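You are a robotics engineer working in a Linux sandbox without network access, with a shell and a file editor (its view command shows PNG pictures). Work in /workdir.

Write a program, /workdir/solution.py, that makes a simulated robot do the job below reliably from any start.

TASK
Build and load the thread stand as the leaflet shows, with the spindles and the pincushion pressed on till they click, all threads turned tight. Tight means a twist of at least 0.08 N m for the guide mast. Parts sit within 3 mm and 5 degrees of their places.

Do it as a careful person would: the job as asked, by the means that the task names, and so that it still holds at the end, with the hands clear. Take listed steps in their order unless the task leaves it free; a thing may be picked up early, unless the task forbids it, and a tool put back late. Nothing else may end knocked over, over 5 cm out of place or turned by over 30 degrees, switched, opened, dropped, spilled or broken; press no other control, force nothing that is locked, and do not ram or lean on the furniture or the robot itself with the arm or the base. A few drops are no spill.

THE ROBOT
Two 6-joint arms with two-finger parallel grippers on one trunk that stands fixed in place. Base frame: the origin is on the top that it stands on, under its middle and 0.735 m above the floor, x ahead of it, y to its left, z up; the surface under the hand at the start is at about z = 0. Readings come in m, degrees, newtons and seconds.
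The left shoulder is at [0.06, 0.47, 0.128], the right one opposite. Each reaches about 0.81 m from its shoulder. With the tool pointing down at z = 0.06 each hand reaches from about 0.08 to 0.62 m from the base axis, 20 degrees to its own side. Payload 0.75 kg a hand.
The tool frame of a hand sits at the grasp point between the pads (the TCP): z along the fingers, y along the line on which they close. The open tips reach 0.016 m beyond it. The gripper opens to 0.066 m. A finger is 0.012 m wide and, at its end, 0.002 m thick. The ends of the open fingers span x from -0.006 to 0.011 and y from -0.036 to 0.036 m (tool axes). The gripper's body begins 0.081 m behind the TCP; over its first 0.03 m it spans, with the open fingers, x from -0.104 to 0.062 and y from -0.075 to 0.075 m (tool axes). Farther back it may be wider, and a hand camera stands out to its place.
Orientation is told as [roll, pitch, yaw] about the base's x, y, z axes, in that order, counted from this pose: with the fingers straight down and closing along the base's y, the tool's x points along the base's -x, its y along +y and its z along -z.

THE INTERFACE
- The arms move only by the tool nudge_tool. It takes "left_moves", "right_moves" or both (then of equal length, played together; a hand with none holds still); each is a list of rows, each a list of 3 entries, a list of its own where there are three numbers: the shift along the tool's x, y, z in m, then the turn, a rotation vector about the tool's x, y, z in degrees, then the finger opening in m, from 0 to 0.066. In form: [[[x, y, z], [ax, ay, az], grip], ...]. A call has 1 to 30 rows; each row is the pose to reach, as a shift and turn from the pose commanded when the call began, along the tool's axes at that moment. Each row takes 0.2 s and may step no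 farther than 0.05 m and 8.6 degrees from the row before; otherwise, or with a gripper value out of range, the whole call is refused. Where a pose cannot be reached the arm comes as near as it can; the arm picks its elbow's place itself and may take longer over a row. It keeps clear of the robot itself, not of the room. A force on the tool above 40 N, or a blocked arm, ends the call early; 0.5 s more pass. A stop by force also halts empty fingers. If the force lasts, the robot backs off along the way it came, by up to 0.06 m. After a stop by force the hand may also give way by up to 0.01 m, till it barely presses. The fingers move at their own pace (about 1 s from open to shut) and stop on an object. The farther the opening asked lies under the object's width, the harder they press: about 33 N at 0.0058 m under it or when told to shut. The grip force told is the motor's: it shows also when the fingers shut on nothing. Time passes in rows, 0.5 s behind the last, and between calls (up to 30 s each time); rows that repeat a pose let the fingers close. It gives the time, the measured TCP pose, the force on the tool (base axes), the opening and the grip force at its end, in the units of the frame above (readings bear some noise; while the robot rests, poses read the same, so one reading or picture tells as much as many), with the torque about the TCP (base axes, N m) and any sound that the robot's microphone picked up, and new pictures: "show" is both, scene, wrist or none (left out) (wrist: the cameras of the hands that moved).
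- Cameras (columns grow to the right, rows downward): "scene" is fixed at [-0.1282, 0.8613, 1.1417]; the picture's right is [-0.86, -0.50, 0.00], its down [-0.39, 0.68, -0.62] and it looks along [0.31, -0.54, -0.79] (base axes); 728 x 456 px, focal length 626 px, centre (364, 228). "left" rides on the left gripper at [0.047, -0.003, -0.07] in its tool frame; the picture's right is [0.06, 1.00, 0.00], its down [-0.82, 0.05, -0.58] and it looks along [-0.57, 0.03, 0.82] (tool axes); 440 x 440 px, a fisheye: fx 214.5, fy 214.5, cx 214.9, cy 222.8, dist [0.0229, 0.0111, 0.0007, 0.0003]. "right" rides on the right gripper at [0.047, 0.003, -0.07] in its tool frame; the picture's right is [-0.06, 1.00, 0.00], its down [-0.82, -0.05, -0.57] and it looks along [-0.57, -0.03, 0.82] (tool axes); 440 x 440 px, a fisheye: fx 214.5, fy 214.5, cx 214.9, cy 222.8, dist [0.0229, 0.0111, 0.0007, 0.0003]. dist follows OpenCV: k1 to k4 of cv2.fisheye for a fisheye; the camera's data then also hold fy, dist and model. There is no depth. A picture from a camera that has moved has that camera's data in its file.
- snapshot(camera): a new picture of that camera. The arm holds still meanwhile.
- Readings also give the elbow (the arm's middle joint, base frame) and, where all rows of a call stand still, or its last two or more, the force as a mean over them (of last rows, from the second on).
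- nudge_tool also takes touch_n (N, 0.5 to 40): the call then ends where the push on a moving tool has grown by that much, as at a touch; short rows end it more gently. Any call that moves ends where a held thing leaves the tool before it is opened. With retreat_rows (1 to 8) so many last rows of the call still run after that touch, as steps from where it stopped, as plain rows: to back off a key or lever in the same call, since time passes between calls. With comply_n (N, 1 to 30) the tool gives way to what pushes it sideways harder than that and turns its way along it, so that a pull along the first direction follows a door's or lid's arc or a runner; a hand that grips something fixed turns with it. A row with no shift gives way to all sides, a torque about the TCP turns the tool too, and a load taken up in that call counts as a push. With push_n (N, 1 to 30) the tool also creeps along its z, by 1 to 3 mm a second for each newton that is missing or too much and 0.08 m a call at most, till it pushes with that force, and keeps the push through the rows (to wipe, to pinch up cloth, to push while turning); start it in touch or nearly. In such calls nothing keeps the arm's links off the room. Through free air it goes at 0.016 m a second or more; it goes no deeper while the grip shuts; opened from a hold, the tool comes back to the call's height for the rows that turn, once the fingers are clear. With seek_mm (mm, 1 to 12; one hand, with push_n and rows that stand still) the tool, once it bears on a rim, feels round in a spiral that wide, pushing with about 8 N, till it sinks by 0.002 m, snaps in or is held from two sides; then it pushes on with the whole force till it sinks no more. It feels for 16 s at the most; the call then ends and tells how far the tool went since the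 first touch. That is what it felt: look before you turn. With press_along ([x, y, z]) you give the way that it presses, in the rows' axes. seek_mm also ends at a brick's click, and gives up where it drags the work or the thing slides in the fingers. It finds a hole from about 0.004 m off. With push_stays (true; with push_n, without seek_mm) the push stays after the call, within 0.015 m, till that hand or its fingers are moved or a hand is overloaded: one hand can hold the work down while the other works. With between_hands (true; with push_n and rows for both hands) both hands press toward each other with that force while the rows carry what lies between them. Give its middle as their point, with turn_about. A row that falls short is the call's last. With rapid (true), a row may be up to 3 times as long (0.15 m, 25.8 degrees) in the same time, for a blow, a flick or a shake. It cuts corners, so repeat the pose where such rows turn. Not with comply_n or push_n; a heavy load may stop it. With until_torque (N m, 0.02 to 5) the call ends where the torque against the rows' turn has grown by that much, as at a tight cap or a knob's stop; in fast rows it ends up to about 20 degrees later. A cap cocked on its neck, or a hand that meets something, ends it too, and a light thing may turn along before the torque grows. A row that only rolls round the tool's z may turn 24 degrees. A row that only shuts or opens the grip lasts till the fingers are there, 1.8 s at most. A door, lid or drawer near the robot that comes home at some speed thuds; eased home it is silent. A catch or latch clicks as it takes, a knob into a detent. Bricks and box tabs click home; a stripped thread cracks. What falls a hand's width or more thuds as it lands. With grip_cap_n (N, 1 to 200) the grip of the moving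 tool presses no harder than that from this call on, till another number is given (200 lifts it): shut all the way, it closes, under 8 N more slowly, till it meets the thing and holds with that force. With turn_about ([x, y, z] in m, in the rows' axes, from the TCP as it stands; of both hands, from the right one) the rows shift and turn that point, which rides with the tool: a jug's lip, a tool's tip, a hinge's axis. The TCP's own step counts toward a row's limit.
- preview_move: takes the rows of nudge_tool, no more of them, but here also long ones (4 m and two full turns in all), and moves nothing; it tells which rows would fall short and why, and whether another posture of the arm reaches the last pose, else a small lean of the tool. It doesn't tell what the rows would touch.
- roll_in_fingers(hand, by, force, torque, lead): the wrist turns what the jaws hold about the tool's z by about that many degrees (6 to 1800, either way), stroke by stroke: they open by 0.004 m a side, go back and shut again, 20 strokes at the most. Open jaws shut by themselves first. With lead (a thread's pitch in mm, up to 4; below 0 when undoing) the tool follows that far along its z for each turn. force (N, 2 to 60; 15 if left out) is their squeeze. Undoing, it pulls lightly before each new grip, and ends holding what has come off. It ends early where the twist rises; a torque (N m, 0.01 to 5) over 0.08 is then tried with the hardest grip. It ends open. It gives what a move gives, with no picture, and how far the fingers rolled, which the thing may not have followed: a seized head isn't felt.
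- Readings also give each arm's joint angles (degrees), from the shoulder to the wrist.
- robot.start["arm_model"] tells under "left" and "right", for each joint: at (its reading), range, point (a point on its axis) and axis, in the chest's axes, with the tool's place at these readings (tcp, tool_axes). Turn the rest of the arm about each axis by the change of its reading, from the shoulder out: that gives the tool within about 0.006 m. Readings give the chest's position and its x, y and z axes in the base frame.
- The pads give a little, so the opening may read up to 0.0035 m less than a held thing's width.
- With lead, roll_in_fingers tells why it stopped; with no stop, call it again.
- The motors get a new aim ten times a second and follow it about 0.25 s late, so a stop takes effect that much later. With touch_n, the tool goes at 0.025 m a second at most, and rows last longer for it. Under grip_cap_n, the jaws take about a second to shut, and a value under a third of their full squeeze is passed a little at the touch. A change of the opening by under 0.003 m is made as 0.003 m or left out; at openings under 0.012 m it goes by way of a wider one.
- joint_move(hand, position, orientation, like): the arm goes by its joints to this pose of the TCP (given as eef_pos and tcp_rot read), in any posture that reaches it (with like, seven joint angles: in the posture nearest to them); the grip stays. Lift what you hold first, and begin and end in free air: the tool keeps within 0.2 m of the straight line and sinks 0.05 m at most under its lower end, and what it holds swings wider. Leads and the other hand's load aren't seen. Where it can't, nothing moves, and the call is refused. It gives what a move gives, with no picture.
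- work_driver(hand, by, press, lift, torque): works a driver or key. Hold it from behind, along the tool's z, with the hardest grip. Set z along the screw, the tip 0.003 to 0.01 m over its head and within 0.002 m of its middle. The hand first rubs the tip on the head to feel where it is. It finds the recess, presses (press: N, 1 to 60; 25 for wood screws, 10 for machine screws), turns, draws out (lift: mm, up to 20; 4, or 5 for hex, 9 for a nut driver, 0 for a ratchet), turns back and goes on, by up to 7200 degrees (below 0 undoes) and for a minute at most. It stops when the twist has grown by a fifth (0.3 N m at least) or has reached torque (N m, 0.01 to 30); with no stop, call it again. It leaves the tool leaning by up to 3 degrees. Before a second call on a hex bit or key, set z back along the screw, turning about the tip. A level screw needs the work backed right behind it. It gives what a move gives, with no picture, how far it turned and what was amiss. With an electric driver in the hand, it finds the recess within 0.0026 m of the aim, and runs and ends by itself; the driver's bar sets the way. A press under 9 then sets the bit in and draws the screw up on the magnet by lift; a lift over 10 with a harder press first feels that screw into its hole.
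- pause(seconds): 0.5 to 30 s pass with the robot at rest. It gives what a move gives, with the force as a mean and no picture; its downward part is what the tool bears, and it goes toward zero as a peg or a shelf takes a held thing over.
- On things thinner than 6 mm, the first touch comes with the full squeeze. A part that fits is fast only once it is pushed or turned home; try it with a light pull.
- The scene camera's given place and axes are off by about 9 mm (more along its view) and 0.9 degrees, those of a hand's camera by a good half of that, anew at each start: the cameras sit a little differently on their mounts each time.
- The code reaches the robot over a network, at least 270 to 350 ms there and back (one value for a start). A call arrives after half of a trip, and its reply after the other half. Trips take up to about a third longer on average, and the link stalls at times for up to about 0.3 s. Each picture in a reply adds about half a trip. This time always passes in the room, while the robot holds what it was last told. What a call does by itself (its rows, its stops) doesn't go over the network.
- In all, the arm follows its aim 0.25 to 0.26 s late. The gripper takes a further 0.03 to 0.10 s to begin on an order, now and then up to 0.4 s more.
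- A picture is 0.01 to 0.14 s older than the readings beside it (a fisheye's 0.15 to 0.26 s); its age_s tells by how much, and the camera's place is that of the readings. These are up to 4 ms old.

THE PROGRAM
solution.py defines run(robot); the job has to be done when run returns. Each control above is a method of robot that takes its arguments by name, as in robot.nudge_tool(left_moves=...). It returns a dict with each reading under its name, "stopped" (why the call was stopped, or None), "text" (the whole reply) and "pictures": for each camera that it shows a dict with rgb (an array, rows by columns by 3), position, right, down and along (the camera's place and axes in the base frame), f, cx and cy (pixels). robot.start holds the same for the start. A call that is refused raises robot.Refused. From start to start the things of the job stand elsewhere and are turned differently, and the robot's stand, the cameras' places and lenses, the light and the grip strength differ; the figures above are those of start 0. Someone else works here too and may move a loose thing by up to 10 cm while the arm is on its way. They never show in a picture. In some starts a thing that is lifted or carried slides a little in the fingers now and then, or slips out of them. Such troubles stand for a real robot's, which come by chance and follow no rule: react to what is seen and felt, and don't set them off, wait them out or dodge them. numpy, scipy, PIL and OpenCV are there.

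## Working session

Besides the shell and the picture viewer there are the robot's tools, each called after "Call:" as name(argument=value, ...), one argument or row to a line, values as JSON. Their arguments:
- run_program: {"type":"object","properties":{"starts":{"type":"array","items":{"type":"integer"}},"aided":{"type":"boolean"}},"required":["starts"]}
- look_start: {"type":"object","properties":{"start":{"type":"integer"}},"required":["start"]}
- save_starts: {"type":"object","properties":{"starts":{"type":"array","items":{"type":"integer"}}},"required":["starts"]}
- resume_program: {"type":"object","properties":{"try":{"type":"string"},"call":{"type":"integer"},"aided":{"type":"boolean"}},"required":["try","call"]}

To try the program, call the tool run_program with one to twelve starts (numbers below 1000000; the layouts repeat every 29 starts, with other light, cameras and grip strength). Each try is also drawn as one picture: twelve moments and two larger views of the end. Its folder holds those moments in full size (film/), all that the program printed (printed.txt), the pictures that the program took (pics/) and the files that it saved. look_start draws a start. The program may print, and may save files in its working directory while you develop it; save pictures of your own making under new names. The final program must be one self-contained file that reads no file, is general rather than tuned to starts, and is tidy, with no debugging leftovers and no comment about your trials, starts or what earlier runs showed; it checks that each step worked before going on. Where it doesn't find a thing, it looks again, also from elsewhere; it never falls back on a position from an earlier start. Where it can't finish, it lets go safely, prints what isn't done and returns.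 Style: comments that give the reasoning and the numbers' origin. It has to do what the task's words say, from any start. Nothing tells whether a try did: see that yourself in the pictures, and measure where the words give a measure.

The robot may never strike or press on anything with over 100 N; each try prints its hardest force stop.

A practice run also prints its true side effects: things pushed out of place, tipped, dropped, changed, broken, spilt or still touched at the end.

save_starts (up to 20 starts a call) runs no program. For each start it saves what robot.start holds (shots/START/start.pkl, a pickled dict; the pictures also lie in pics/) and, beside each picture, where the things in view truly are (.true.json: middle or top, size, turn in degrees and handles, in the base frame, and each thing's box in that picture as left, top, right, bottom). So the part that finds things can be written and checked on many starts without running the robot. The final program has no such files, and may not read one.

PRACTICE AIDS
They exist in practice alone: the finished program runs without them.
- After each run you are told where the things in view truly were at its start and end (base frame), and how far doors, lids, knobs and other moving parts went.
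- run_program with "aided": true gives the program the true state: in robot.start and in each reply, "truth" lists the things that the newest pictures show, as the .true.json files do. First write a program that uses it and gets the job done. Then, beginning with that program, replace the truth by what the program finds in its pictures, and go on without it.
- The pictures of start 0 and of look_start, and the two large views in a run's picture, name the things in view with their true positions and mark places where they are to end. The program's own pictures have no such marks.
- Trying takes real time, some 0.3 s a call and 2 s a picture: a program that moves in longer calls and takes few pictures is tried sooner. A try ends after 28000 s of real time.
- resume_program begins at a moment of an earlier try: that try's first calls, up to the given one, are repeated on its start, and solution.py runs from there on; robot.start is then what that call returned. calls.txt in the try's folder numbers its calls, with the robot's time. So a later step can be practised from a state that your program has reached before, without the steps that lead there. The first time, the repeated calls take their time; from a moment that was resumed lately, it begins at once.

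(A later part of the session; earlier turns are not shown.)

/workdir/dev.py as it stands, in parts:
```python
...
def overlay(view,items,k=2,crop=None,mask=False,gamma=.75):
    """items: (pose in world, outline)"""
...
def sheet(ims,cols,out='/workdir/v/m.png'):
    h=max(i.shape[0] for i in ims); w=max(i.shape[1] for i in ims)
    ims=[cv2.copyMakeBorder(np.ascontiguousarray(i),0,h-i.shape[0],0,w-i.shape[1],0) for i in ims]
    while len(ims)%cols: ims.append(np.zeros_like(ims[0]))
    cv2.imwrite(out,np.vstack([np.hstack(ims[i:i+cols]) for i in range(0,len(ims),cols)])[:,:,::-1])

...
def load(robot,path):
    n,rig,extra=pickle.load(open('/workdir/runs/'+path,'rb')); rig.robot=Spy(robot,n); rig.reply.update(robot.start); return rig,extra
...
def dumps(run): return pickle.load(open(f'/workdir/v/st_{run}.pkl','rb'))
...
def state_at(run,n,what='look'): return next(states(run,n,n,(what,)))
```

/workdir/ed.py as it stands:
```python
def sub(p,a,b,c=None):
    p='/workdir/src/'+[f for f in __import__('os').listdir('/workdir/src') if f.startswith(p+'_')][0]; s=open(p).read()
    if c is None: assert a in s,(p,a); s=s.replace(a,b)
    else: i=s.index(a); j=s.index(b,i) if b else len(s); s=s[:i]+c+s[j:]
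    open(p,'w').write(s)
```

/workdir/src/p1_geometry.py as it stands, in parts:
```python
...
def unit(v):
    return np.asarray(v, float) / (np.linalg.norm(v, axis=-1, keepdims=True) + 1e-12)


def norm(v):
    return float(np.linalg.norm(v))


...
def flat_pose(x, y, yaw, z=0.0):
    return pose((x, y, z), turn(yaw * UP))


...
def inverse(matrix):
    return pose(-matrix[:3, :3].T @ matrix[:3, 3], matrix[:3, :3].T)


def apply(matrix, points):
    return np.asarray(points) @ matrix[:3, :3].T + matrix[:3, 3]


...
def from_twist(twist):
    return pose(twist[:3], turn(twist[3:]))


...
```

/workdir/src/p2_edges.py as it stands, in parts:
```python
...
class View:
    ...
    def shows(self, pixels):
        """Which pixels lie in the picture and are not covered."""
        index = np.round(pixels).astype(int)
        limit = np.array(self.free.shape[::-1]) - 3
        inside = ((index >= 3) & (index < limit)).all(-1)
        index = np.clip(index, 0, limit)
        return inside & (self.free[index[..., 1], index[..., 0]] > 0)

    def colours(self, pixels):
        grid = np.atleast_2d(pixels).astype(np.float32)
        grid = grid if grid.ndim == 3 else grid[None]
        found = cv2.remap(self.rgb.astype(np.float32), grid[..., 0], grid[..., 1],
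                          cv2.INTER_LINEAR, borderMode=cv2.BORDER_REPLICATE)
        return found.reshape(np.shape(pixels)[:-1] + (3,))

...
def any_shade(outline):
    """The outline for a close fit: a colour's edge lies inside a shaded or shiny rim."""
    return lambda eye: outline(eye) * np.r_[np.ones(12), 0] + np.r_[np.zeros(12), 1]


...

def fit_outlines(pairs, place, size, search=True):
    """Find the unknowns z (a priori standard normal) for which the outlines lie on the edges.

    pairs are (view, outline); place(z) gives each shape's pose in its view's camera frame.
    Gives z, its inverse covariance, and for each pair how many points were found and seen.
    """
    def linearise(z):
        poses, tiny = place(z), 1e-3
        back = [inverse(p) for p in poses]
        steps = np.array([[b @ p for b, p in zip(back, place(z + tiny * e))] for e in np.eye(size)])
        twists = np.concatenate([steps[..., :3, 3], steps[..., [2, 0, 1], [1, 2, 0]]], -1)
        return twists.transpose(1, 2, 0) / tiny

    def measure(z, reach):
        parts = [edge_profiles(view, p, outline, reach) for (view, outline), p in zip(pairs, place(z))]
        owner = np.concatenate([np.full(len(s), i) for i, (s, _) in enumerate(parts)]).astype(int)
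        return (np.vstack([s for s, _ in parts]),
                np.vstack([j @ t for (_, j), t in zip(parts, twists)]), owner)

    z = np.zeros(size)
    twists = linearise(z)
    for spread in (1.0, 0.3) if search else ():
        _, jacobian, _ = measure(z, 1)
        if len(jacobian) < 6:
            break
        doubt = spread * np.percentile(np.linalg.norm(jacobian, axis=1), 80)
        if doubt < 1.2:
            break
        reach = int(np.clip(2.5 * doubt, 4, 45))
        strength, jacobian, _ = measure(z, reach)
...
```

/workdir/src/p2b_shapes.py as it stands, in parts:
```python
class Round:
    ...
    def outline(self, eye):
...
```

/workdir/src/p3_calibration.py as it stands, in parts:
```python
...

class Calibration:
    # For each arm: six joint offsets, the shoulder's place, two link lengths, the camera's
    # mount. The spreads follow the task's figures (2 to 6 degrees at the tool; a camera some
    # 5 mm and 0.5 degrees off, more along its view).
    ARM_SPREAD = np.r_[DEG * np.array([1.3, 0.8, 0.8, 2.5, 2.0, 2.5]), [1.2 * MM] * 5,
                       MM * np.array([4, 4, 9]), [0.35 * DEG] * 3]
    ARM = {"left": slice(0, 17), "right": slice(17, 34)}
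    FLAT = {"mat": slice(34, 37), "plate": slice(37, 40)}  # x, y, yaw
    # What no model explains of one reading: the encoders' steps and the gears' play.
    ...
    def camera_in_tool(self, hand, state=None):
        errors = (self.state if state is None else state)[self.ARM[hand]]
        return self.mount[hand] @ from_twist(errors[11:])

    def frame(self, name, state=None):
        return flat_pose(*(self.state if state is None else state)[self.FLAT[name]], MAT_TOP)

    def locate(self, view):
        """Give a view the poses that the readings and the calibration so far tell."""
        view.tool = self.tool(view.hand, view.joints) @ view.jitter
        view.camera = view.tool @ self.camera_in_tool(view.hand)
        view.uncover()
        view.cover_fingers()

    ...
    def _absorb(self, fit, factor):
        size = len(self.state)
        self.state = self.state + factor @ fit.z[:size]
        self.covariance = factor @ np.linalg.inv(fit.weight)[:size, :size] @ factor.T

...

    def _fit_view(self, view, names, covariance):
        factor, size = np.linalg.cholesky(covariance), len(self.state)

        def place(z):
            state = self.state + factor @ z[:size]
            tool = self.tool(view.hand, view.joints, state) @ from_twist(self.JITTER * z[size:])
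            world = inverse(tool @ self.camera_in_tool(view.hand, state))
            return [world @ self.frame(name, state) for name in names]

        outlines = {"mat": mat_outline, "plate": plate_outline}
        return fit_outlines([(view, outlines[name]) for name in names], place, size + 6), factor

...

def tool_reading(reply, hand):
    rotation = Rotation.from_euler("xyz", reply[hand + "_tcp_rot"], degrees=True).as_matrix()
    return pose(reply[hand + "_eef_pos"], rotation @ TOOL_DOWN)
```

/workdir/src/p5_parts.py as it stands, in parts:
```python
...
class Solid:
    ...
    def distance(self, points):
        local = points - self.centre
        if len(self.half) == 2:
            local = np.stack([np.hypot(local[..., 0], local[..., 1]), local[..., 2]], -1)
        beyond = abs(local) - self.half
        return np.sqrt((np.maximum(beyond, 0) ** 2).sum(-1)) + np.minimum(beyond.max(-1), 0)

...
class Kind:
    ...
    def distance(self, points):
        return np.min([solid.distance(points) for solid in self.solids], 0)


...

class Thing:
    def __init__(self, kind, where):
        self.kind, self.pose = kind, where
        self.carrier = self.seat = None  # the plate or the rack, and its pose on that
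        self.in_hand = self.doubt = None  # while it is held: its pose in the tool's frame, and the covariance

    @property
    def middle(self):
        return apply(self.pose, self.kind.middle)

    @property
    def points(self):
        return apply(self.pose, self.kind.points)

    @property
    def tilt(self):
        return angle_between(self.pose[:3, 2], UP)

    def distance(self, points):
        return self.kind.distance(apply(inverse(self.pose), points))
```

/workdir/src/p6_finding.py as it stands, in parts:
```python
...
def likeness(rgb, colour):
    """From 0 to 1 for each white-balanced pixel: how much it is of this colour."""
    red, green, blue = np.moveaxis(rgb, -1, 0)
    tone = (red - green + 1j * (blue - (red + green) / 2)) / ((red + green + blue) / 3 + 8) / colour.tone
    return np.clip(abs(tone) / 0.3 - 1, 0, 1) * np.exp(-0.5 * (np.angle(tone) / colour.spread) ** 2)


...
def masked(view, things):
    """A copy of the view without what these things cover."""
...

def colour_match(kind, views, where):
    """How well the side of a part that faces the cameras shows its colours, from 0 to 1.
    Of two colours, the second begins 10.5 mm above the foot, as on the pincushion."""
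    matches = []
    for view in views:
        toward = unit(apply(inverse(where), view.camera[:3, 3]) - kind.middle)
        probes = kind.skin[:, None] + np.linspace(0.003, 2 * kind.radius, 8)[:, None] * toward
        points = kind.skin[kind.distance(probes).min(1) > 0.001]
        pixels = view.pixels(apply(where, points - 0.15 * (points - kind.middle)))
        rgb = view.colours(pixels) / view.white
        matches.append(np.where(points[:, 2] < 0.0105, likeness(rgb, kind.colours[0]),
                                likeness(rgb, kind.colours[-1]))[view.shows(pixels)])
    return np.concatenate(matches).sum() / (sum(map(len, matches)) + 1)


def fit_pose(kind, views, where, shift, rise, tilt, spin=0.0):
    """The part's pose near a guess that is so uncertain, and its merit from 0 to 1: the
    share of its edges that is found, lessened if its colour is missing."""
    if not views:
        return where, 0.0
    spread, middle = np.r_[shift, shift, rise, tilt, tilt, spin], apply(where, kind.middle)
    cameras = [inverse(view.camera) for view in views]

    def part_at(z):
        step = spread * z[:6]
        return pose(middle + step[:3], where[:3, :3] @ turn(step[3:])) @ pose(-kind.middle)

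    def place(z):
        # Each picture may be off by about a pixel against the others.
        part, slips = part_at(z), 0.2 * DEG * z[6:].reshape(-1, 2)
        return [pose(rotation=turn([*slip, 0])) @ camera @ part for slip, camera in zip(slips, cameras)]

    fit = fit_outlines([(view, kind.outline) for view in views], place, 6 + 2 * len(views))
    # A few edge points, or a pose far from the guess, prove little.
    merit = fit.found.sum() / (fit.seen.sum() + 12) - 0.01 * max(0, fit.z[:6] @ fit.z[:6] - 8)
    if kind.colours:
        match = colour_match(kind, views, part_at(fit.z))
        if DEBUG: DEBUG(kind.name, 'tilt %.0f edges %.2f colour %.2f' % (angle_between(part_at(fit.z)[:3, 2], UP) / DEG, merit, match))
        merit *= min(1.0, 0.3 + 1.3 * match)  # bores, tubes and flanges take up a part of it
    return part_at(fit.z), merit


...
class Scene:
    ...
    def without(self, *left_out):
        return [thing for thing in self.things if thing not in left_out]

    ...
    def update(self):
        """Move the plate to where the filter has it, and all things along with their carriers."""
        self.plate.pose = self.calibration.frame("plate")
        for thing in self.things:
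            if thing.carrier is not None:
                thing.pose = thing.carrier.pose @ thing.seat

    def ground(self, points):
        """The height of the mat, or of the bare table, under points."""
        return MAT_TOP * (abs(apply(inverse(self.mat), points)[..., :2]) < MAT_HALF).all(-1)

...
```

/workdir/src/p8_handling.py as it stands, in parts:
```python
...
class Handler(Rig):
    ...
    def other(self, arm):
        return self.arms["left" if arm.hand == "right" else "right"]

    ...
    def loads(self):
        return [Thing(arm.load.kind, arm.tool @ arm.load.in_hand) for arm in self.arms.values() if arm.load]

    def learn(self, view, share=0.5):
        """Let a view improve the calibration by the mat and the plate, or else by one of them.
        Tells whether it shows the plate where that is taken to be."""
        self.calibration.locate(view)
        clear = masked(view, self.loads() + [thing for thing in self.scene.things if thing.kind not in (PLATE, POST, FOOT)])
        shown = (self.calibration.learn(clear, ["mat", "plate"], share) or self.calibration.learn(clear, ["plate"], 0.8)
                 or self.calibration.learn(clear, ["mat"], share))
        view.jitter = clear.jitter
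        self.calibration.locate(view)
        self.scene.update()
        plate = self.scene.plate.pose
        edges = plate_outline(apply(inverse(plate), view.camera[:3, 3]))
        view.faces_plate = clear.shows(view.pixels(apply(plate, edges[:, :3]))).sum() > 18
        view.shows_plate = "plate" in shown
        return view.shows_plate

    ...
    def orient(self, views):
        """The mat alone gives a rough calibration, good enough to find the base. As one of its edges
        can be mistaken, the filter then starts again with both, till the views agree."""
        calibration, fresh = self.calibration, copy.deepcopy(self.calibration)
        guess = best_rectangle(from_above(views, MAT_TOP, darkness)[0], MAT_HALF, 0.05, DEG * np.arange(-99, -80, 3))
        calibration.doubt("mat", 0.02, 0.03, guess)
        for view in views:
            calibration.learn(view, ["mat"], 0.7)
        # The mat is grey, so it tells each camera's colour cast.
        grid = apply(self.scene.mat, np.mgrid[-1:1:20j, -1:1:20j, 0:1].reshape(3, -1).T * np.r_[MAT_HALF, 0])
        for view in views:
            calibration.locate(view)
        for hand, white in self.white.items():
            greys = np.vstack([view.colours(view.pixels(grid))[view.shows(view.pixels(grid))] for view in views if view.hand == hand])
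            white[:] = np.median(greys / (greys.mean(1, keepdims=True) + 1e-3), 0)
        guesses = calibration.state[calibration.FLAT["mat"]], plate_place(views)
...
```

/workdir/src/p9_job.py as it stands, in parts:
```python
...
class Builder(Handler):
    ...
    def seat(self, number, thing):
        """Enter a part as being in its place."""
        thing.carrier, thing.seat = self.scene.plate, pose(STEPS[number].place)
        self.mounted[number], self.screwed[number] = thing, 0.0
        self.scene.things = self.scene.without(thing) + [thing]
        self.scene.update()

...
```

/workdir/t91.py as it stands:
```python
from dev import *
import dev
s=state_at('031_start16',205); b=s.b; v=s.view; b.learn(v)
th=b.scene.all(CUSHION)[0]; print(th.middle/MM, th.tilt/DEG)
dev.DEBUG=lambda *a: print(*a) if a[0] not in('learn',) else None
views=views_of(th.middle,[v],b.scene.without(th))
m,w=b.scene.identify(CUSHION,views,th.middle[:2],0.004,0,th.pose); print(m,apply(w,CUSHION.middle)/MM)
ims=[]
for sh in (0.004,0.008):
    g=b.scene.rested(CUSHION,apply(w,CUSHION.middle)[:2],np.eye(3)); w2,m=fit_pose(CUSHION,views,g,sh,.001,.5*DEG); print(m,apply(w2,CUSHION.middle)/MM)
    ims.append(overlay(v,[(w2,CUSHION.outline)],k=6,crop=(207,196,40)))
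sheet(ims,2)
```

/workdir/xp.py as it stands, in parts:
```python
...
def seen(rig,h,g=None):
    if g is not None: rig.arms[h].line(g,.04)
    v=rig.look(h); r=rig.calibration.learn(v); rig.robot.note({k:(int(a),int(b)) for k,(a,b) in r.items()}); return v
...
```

```bash
cd /workdir && cat > /tmp/e.py <<'E'
import sys; sys.path.insert(0,'/workdir')
from ed import sub
sub('p2','def fit_outlines(pairs, place, size, search=True):','def fit_outlines(pairs, place, size, start=None):')
sub('p2','''    Gives z, its inverse covariance, and for each pair how many points were found and seen.
''','''    Gives z, its inverse covariance, and for each pair how many points were found and seen.
    With a z to start from, only the edges next to that are taken.
''')
sub('p2','''    z = np.zeros(size)
    twists = linearise(z)
    for spread in (1.0, 0.3) if search else ():''','''    z = np.zeros(size) if start is None else start
    twists = linearise(z)
    for spread in (1.0, 0.3) if start is None else ():''')
sub('p6','def colour_match','def fit_pose','''def colour_match(kind, views, where):
    """How well the side of a part that faces the cameras shows its colours, from 0 to 1. Of two
    colours, the second begins 10.5 mm above the foot, as on the pincushion; each has to be there."""
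    matches, zones = [], []
    for view in views:
        toward = unit(apply(inverse(where), view.camera[:3, 3]) - kind.middle)
        probes = kind.skin[:, None] + np.linspace(0.003, 2 * kind.radius, 8)[:, None] * toward
        points = kind.skin[kind.distance(probes).min(1) > 0.001]
        pixels = view.pixels(apply(where, points - 0.15 * (points - kind.middle)))
        rgb, zone = view.colours(pixels) / view.white, (points[:, 2] > 0.0105) * (len(kind.colours) - 1)
        matches += list(np.choose(zone, [likeness(rgb, colour) for colour in kind.colours])[view.shows(pixels)])
        zones += list(zone[view.shows(pixels)])
    counts = np.bincount(zones, minlength=1)
    return (np.bincount(zones, matches, 1) / (counts + 1))[counts >= 0.3 * counts.max()].min()


''')
sub('p6','''    fit = fit_outlines([(view, kind.outline) for view in views], place, 6 + 2 * len(views))
    # A few edge points, or a pose far from the guess, prove little.
    merit = fit.found.sum() / (fit.seen.sum() + 12) - 0.01 * max(0, fit.z[:6] @ fit.z[:6] - 8)
    if kind.colours:
''','''    def merit_of(fit):  # a few edge points, or a pose far from the guess, prove little
        return fit.found.sum() / (fit.seen.sum() + 12) - 0.01 * max(0, fit.z[:6] @ fit.z[:6] - 8)

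    fit = fit_outlines([(view, kind.outline) for view in views], place, 6 + 2 * len(views))
    merit = merit_of(fit)
    if kind.colours and 0.2 < merit < 0.7:
        close = fit_outlines([(view, any_shade(kind.outline)) for view in views], place, len(fit.z), fit.z)
        if merit_of(close) - 0.1 > merit:  # it has more edges to choose from
            fit, merit = close, merit_of(close) - 0.1
    if kind.colours:
''')
E
python3 /tmp/e.py && python3 t91.py | tail -20 && time python3 t92.py cushion beige
```

```text
pincushion tilt 63 edges 0.47 colour 0.62
pincushion tilt 0 edges 0.60 colour 0.93
pincushion tilt 91 edges 0.43 colour 0.33
pincushion tilt 94 edges 0.32 colour 0.33
pincushion tilt 85 edges 0.48 colour 0.33
pincushion tilt 86 edges 0.34 colour 0.35
pincushion tilt 83 edges 0.34 colour 0.34
pincushion tilt 76 edges 0.42 colour 0.34
pincushion tilt 80 edges 0.34 colour 0.33
pincushion tilt 79 edges 0.38 colour 0.33
pincushion tilt 81 edges 0.40 colour 0.30
pincushion tilt 86 edges 0.35 colour 0.33
pincushion tilt 89 edges 0.34 colour 0.32
pincushion tilt 89 edges 0.36 colour 0.34
pincushion tilt 172 edges 0.61 colour 0.35
0.6037037037037037 [127.89 -76.37  14.  ]
pincushion tilt 0 edges 0.60 colour 0.92
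0.6037037037037037 [127.71 -76.38  12.47]
pincushion tilt 0 edges 0.60 colour 0.92
0.6037037037037037 [127.7  -76.38  12.46]
pincushion 13:266=73/t24 13:268=78/t27 16:205=60/d6 2:296=68 2:298=84 2:323=72 2:326=74 2:328=69 22:283=83 22:285=85 23:358=78 23:360=78 26:256=25/t178 26:258=23/t178 26:285=70/t79/d8 26:289=76/t81 26:291=72/t79 26:320=77/t79/d9 26:322=80/t77 26:324=71/t76 26:352=69/t79/d7 26:355=80/t77/d9 26:357=69/t77/d8 5:321=78/d4 5:323=76 5:330=77 5:332=78 6:263=27/t178 6:265=25/t177 6:290=70/t79/d8 6:294=74/t79/d7 6:300=74/t79 6:302=76/t78 6:330=68/t72/d9 6:334=70/t79/d10 6:336=60/t78/d4
beige cone 13:840=84 13:842=66 2:758=74 2:760=68 2:783=71 2:786=76 2:788=75 22:958=75 22:960=76 23:890=72 23:892=69 26:963=77 26:965=66 5:833=79 5:835=71 5:857=64 5:860=83 5:862=77 6:894=74 6:896=49 6:921=67 6:926=73 6:928=69
beige bobbin 13:1089=79 13:1091=80 13:1117=80 13:1121=79 13:1123=79 2:988=80 2:990=80 2:1014=66 2:1017=80 2:1019=80 22:1164=80 22:1166=80 22:1193=79 22:1196=77 22:1198=79 23:1084=80 23:1086=79 23:1111=80 23:1115=74 23:1117=77 5:1094=80 5:1096=80 5:1125=65 5:1128=80 5:1130=80 6:1232=79 6:1234=79 6:1255=77 6:1258=80 6:1260=77
real	0m22.353s
user	0m21.867s
sys	0m0.218s
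```

```bash
cd /workdir && cat > /tmp/e.py <<'E'
import sys; sys.path.insert(0,'/workdir')
from ed import sub
sub('p6','''        probes = kind.skin[:, None]''','''        matches += list(''','''        # Rays from a little inside the part toward the camera; what counts is where they leave it.
        rays = (0.85 * kind.skin + 0.15 * kind.middle)[:, None] + np.linspace(0, 2 * kind.radius, 24)[:, None] * toward
        inside = np.cumsum(kind.distance(rays) < 0.001, 1).argmax(1)
        points = rays[np.arange(len(rays)), inside][inside < 8]
        pixels = view.pixels(apply(where, points))
        rgb, zone = view.colours(pixels) / view.white, (points[:, 2] > 0.0105) * (len(kind.colours) - 1)
''')
E
python3 /tmp/e.py && python3 t91.py | tail -20 && time python3 t92.py cushion beige bar; sed -n '/^def colour_match/,/^def fit_pose/p' src/p6*
```

```text
pincushion tilt 63 edges 0.47 colour 0.65
pincushion tilt 0 edges 0.60 colour 0.96
pincushion tilt 91 edges 0.43 colour 0.87
pincushion tilt 94 edges 0.32 colour 0.83
pincushion tilt 85 edges 0.48 colour 0.33
pincushion tilt 86 edges 0.34 colour 0.33
pincushion tilt 83 edges 0.34 colour 0.31
pincushion tilt 76 edges 0.42 colour 0.33
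pincushion tilt 80 edges 0.34 colour 0.80
pincushion tilt 79 edges 0.38 colour 0.30
pincushion tilt 81 edges 0.40 colour 0.30
pincushion tilt 86 edges 0.35 colour 0.30
pincushion tilt 89 edges 0.34 colour 0.31
pincushion tilt 89 edges 0.36 colour 0.32
pincushion tilt 172 edges 0.61 colour 0.35
0.6037037037037037 [127.89 -76.37  14.  ]
pincushion tilt 0 edges 0.60 colour 0.95
0.6037037037037037 [127.71 -76.38  12.47]
pincushion tilt 0 edges 0.60 colour 0.95
0.6037037037037037 [127.7  -76.38  12.46]
guide bar 11:43=80 11:45=0 13:43=91 13:45=90 13:71=90 13:1246=89 13:1248=90 2:52=90 2:54=90 2:79=90 2:1176=90 2:1178=90 22:57=86 22:59=90 22:86=89 23:43=91 23:45=90 23:73=91 23:2174=91 23:2176=90 5:1269=87/t7 5:1271=88/t6 6:43=90 6:45=90 6:72=90 6:1473=90 6:1475=90
pincushion 13:266=73/t24 13:268=78/t27 16:205=60/d6 2:296=68 2:298=84 2:323=72 2:326=74 2:328=69 22:283=83 22:285=85 23:358=78 23:360=78 26:256=86/t178 26:258=81/t178 26:285=70/t79/d8 26:289=76/t81 26:291=72/t79 26:320=77/t79/d9 26:322=80/t77 26:324=71/t76 26:352=69/t79/d7 26:355=80/t77/d9 26:357=69/t77/d8 5:321=78/d4 5:323=76 5:330=77 5:332=78 6:263=90/t178 6:265=86/t177 6:290=70/t79/d8 6:294=74/t79/d7 6:300=74/t79 6:302=76/t78 6:330=68/t72/d9 6:334=70/t79/d10 6:336=60/t78/d4
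beige cone 13:840=84 13:842=66 2:758=74 2:760=68 2:783=71 2:786=76 2:788=75 22:958=75 22:960=76 23:890=72 23:892=69 26:963=77 26:965=66 5:833=79 5:835=71 5:857=64 5:860=83 5:862=77 6:894=74 6:896=49 6:921=67 6:926=73 6:928=69
beige bobbin 13:1089=79 13:1091=80 13:1117=80 13:1121=79 13:1123=79 2:988=80 2:990=80 2:1014=66 2:1017=80 2:1019=80 22:1164=80 22:1166=80 22:1193=79 22:1196=77 22:1198=79 23:1084=80 23:1086=79 23:1111=80 23:1115=74 23:1117=77 5:1094=80 5:1096=80 5:1125=65 5:1128=80 5:1130=80 6:1232=79 6:1234=79 6:1255=77 6:1258=80 6:1260=77
def colour_match(kind, views, where):
    """How well the side of a part that faces the cameras shows its colours, from 0 to 1. Of two
    colours, the second begins 10.5 mm above the foot, as on the pincushion; each has to be there."""
    matches, zones = [], []
    for view in views:
        toward = unit(apply(inverse(where), view.camera[:3, 3]) - kind.middle)
        # Rays from a little inside the part toward the camera; what counts is where they leave it.
        rays = (0.85 * kind.skin + 0.15 * kind.middle)[:, None] + np.linspace(0, 2 * kind.radius, 24)[:, None] * toward
        inside = np.cumsum(kind.distance(rays) < 0.001, 1).argmax(1)
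        points = rays[np.arange(len(rays)), inside][inside < 8]
        pixels = view.pixels(apply(where, points))
        rgb, zone = view.colours(pixels) / view.white, (points[:, 2] > 0.0105) * (len(kind.colours) - 1)
        matches += list(np.choose(zone, [likeness(rgb, colour) for colour in kind.colours])[view.shows(pixels)])
        zones += list(zone[view.shows(pixels)])
    counts = np.bincount(zones, minlength=1)
    return (np.bincount(zones, matches, 1) / (counts + 1))[counts >= 0.3 * counts.max()].min()


def fit_pose(kind, views, where, shift, rise, tilt, spin=0.0):
real	0m29.540s
user	0m25.094s
sys	0m0.221s
```

```bash
cd /workdir && python3 - <<'E'
import numpy as np
print(np.bincount([],minlength=1), np.bincount([],[],1))
from dev import *
for run in ('031_start5','031_start6','031_start23','031_start13'):
    f=open(f'runs/{run}/log.pkl','rb'); T=[]
    while True:
        try: n,name,k,r=pickle.load(f)
        except EOFError: break
        if r.get('truth') and n>0: T.append((n,r['truth']))
    for n,tr in T[::-1]:
        tr=tr if isinstance(tr,list) else tr['things']
        P=[t for t in tr if t['name']=='thread stand base']
        if P and len(tr)>8: break
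    p=P[0]; M=flat_pose(*p['centre'][:2],p['yaw']*DEG,0); print(run,n,p)
    for t in tr:
        if t is not p: print('   ',t['name'],(apply(inverse(M),t['centre'])/MM).round(1),t.get('tilt'),t.get('yaw'))
E
```

```text
[0] [0]
031_start5 1475 {'name': 'thread stand base', 'centre': [0.324, 0.163, 0.024], 'size': [0.26, 0.13, 0.03], 'yaw': 105.0, 'tilt': 0, 'foot_top_z': [0.009, 0.039]}
    cone holder [67.2 -0.4 38. ] 0 8.0
    quilting thread cone [-68.4  -0.3  60. ] 0 -69.0
    large metal bobbin [-68.5 -46.9  29. ] 0 -178.0
    cone holder [ 0.  0. 38.] 0 -11.0
    quilting thread cone [-1.2 -0.7 60. ] 0 99.0
    large metal bobbin [ -0.1 -46.6  29. ] 0 116.0
    quilting thread cone [66.2 -0.1 60. ] 0 34.0
    large metal bobbin [ 67.4 -46.   29. ] 0 133.0
    thread guide bar [ -1.6  48.1 163. ] 0 105.0
    steel spindle [67.4  0.6 58. ] 0 38.0
    steel spindle [ 0.  0. 58.] 0 106.0
    steel spindle [-68.4  -0.3  58. ] 0 173.0
    guide mast [-110.5   47.2   98. ] 0 39.0
    guide mast [109.   47.4  98. ] 0 75.0
    red pincushion [109.6 -42.8  37. ] 0 -88.0
031_start6 1575 {'name': 'thread stand base', 'centre': [0.325, 0.142, 0.024], 'size': [0.26, 0.13, 0.03], 'yaw': 89.0, 'tilt': 0, 'foot_top_z': [0.009, 0.039]}
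    cone holder [68.   0.2 38. ] 0 140.0
    quilting thread cone [-69.    0.8  60. ] 0 156.0
    large metal bobbin [-67.2 -46.2  29. ] 0 -59.0
    cone holder [-68.   -0.2  38. ] 0 65.0
    quilting thread cone [-1. -0. 60.] 0 -163.0
    large metal bobbin [  0.8 -46.   29. ] 0 102.0
    cone holder [ 0. -0. 38.] 0 63.0
    quilting thread cone [67.  -0.8 60. ] 0 -23.0
    large metal bobbin [ 68.8 -45.8  29. ] 0 -19.0
    thread guide bar [  1.2  48.  163. ] 0 89.0
    steel spindle [68.   0.2 58. ] 0 20.0
    steel spindle [ 0. -0. 58.] 0 111.0
    steel spindle [-68.   -0.2  58. ] 0 168.0
    guide mast [-109.8   46.1   98. ] 0 -19.0
    guide mast [110.2  47.9  98. ] 0 -75.0
031_start23 2279 {'name': 'thread stand base', 'centre': [0.298, 0.113, 0.024], 'size': [0.26, 0.13, 0.03], 'yaw': 77.0, 'tilt': 0, 'foot_top_z': [0.009, 0.039]}
    cone holder [-0.7 -1.2 38. ] 0 62.0
    quilting thread cone [-68.4  -1.4  60. ] 0 -23.0
    large metal bobbin [-68.1 -47.5  29. ] 0 8.0
    cone holder [66.7  0.  38. ] 0 86.0
    quilting thread cone [-0.7 -1.2 60. ] 0 -86.0
    large metal bobbin [ -0.6 -46.3  29. ] 0 9.0
    cone holder [-67.5  -1.2  38. ] 0 59.0
    quilting thread cone [66.7  0.  60. ] 0 -13.0
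    large metal bobbin [ 68.1 -45.9  29. ] 0 -56.0
    thread guide bar [ -0.6  47.1 163. ] 0 77.0
    steel spindle [67.7  0.2 58. ] 0 89.0
    steel spindle [-0.  0. 58.] 0 110.0
    steel spindle [-68.7  -0.5  58. ] 0 153.0
    guide mast [-110.3   46.4   98. ] 0 -8.0
    guide mast [109.3  46.8  98. ] 0 -79.0
031_start13 1683 {'name': 'thread stand base', 'centre': [0.291, 0.174, 0.024], 'size': [0.26, 0.13, 0.03], 'yaw': -90.0, 'tilt': 0, 'foot_top_z': [0.009, 0.039]}
    cone holder [ 0. -1. 38.] 0 -45.0
    quilting thread cone [-67.  -2.  60.] 0 23.0
    large metal bobbin [-69. -45.  29.] 0 85.0
    cone holder [68. -1. 38.] 0 174.0
    quilting thread cone [ 0. -2. 60.] 0 125.0
    large metal bobbin [  0. -46.  29.] 0 -152.0
    cone holder [-67.   0.  38.] 0 111.0
    quilting thread cone [68. -3. 60.] 0 -88.0
    large metal bobbin [ 68. -47.  29.] 0 -95.0
    thread guide bar [-2. 30. 38.] 50 -90.0
    steel spindle [68. -1. 58.] 0 -76.0
    steel spindle [ 0.  0. 58.] 0 121.0
    steel spindle [-68.   0.  58.] 0 61.0
    guide mast [-109.   48.   98.] 0 70.0
    guide mast [111.  46.  98.] 0 80.0
```

```bash
cd /workdir && cat > /tmp/e.py <<'E'
import sys; sys.path.insert(0,'/workdir')
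from ed import sub
sub('p3','    def _fit_view','def tool_reading','''    def _fit_view(self, view, marks, covariance):
        factor, size = np.linalg.cholesky(covariance), len(self.state)

        def place(z):
            state = self.state + factor @ z[:size]
            tool = self.tool(view.hand, view.joints, state) @ from_twist(self.JITTER * z[size:])
            world = inverse(tool @ self.camera_in_tool(view.hand, state))
            return [world @ self.frame(mark.frame, state) for mark in marks]

        return fit_outlines([(mark.view, mark.outline) for mark in marks], place, size + 6), factor

    def learn(self, view, marks, share):
        """Refine the filter and the view's pose by these marks, unless the picture has less than
        this share of the edges of the mat or the plate. Gives those of the two that it shows clearly."""
        fit, factor = self._fit_view(view, marks, self.covariance)
        owners = np.array([[mark.frame == name for mark in marks] for name in self.FLAT])
        found, seen = owners @ fit.found, owners @ fit.seen
        if found[1] < 0.8 * seen[1]:
            # The plate slides easily. It is taken to have been nudged if that explains clearly more edges.
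            nudged = self._fit_view(view, marks, self.covariance + np.diag(np.r_[np.zeros(37), 0.004, 0.004, 0.025] ** 2))
            if DEBUG: DEBUG('try', fit, nudged)
            if nudged[0].found.sum() > fit.found.sum() + 12 + 0.08 * seen[1]:
                fit, factor = nudged
                found, seen = owners @ fit.found, owners @ fit.seen
                if DEBUG: DEBUG('note', 'nudged', (factor @ fit.z[:40])[37:] * [1e3, 1e3, 57], fit.found, fit.seen)
        if DEBUG: DEBUG('learn', fit.found, fit.seen, '%.1f' % norm(fit.z))
        if found.sum() < 12 or (found < share * seen - 6).any() or norm(fit.z) > 7:
            return []
        view.jitter = from_twist(self.JITTER * fit.z[-6:])
        self._absorb(fit, factor)
        self.locate(view)
        return list(itertools.compress(self.FLAT, found > np.clip(0.7 * seen, 10, 25)))


''')
sub('p3','''class Calibration:''','''# An outline that is fixed in the mat's or the plate's frame, and the view with all that hides it left out.
Mark = namedtuple("Mark", "frame outline view")


class Calibration:''')
sub('p8','''        shown = (self.calibration.learn(clear''','''        view.shows_plate = ''','''        mat, plate = [Mark("mat", mat_outline, clear)], [Mark("plate", plate_outline, clear)]
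        plate += [Mark("plate", outline, masked(view, self.loads())) for outline in self.scene.landmarks(view.camera[:3, 3])]
        shown = (self.calibration.learn(view, mat + plate, share) or self.calibration.learn(view, plate, 0.7)
                 or self.calibration.learn(view, mat, share))
        self.scene.update()
        eye = apply(inverse(self.scene.plate.pose), view.camera[:3, 3])
        view.faces_plate = sum(mark.view.shows(view.pixels(apply(self.scene.plate.pose, mark.outline(eye)[:, :3]))).sum()
                               for mark in plate) > 30
''')
sub('p8','calibration.learn(view, ["mat"], 0.7)','calibration.learn(view, [Mark("mat", mat_outline, view)], 0.7)')
sub('p6','''    def ground(self''','''    def landmarks(self, eye):
        """Outlines, in the plate's frame, of what an eye sees of the parts that sit on it with no play.
        The more is mounted, the less shows of the plate itself."""
        for thing in self.things:
            if thing.carrier is self.plate and thing.fast and thing.kind not in (HOLDER, BAR, *CONES):
                edges = any_shade(thing.kind.outline)(apply(inverse(thing.pose), eye))
                if thing.kind in RODS:  # lower down, they mirror what is behind them
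                    edges = edges[edges[:, 2] > 2 * thing.kind.middle[2] - 0.03]
                rays = np.linspace(apply(thing.pose, edges[:, :3]), eye, 60, axis=1)
                hidden = [other.distance(rays).min(1) < 0.002 for other in self.without(thing) if other.carrier is self.plate]
                edges = edges[~np.any(hidden + [np.zeros(len(edges))], 0)]
                edges[:, :3] += thing.seat[:3, 3]
                yield lambda _, edges=edges: edges

    def ground(self''')
sub('p5','''        self.in_hand = self.doubt = None''','''        self.fast = False  # whether it is known to sit right on the plate
        self.in_hand = self.doubt = None''')
E
python3 /tmp/e.py; cat > t93.py <<'E'
"""t93.py cols k run:calls : overlay of plate + landmarks after learning"""
from dev import *
import dev
dev.DEBUG=lambda *a: print(*a) if a[0] in('learn','note') else None
ims=[]; c,k=int(sys.argv[1]),float(sys.argv[2])
for a in sys.argv[3:]:
    run,ns=a.split(':')
    for n in ns.split(','):
        s=state_at(run,int(n)); b=s.b; v=s.view
        for t in b.scene.things: t.fast=any(t is m and i in b.done for i,m in b.mounted.items())
        print(run,n); b.learn(v)
        c1=masked(v,b.loads()+[t for t in b.scene.things if t.kind not in(PLATE,POST,FOOT)])
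        im=overlay(c1,[(b.scene.plate.pose,plate_outline),(b.scene.mat,mat_outline)],k=int(k),gamma=.55)
        im2=overlay(masked(v,b.loads()),[(b.scene.plate.pose,o) for o in b.scene.landmarks(v.camera[:3,3])],k=int(k),gamma=.55); im0=overlay(v,[],k=int(k),gamma=.55)
        m=(im2!=im0).any(2); im[m]=im2[m]; im=np.ascontiguousarray(im[:int(330*k)])
        cv2.putText(im,run.split('start')[1]+':'+n,(5,20),0,.6,(255,255,0),2); ims.append(im)
sheet(ims,c)
E
grep -c . src/p8*; python3 - <<'E'
import sys; sys.path.insert(0,'/workdir')
from dev import *
for run,a,b in(('031_start22',1290,1345),('031_start26',1190,1230),('031_start13',1245,1275)):
    print(run,[(e[1],e[3].split('<')[1][:9] if e[3] else e[0]) for e in dumps(run) if a<=e[1]<=b])
E
```

```text
367
031_start22 [(1290, 'put down'), (1294, 'put_down'), (1297, 'pick'), (1299, 'pick'), (1306, 'pick'), (1309, 'fetch'), (1311, 'thread_on'), (1313, 'thread_on'), (1315, 'thread_on'), (1324, 'peck'), (1327, 'thread_on'), (1329, 'thread_on'), (1344, 'peck')]
031_start26 [(1190, 'advance'), (1190, 'seated'), (1193, 'pick'), (1195, 'pick'), (1203, 'pick'), (1206, 'fetch'), (1208, 'thread_on'), (1210, 'thread_on'), (1212, 'thread_on'), (1222, 'peck'), (1225, 'thread_on'), (1227, 'thread_on')]
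031_start13 [(1246, 'pick'), (1248, 'pick'), (1255, 'pick'), (1258, 'fetch'), (1260, 'thread_on'), (1262, 'thread_on'), (1264, 'thread_on')]
```

```bash
cd /workdir && sed -i 's/^class Thing:/class Thing:\n    fast = False  # TMP/' src/p5_parts.py && python3 t93.py 2 2 031_start22:1311,1315 031_start26:1208,1212 031_start13:1260,1264
```

```text
031_start22 1311
learn [24. 46.  0. 54. 55.  0.  2.  0.  5. 41.] [28 82  0 64 60  0  3  0  7 51] 1.3
031_start22 1315
learn [19. 32.  0. 39. 23.  0.  0.  0.  0. 46.] [23 68  0 63 24  0  0  0  0 51] 0.9
031_start26 1208
learn [ 8. 84.  0.  0. 50. 32.  0.  0.] [ 11 136   0   0  55  38   0   0] 2.5
031_start26 1212
learn [ 6. 50.  0.  0.  0. 23.  0.  0.] [ 7 83  0  0  0 38  0  0] 2.8
031_start13 1260
learn [40. 29.  0.  0.  0. 30. 38.  0. 37. 36. 33.] [40 44  0  0  0 38 38  0 37 39 41] 2.9
031_start13 1264
learn [40. 36.  0.  0.  0. 19. 12.  0.  4. 10.  8.] [40 39  0  0  0 39 38  0 35 36 27] 2.3
learn [30.  0.  0.  0. 23. 18.  0.  3.  7.  7.] [39  0  0  0 39 38  0 35 36 27] 1.1
learn [40.] [40] 1.6
```

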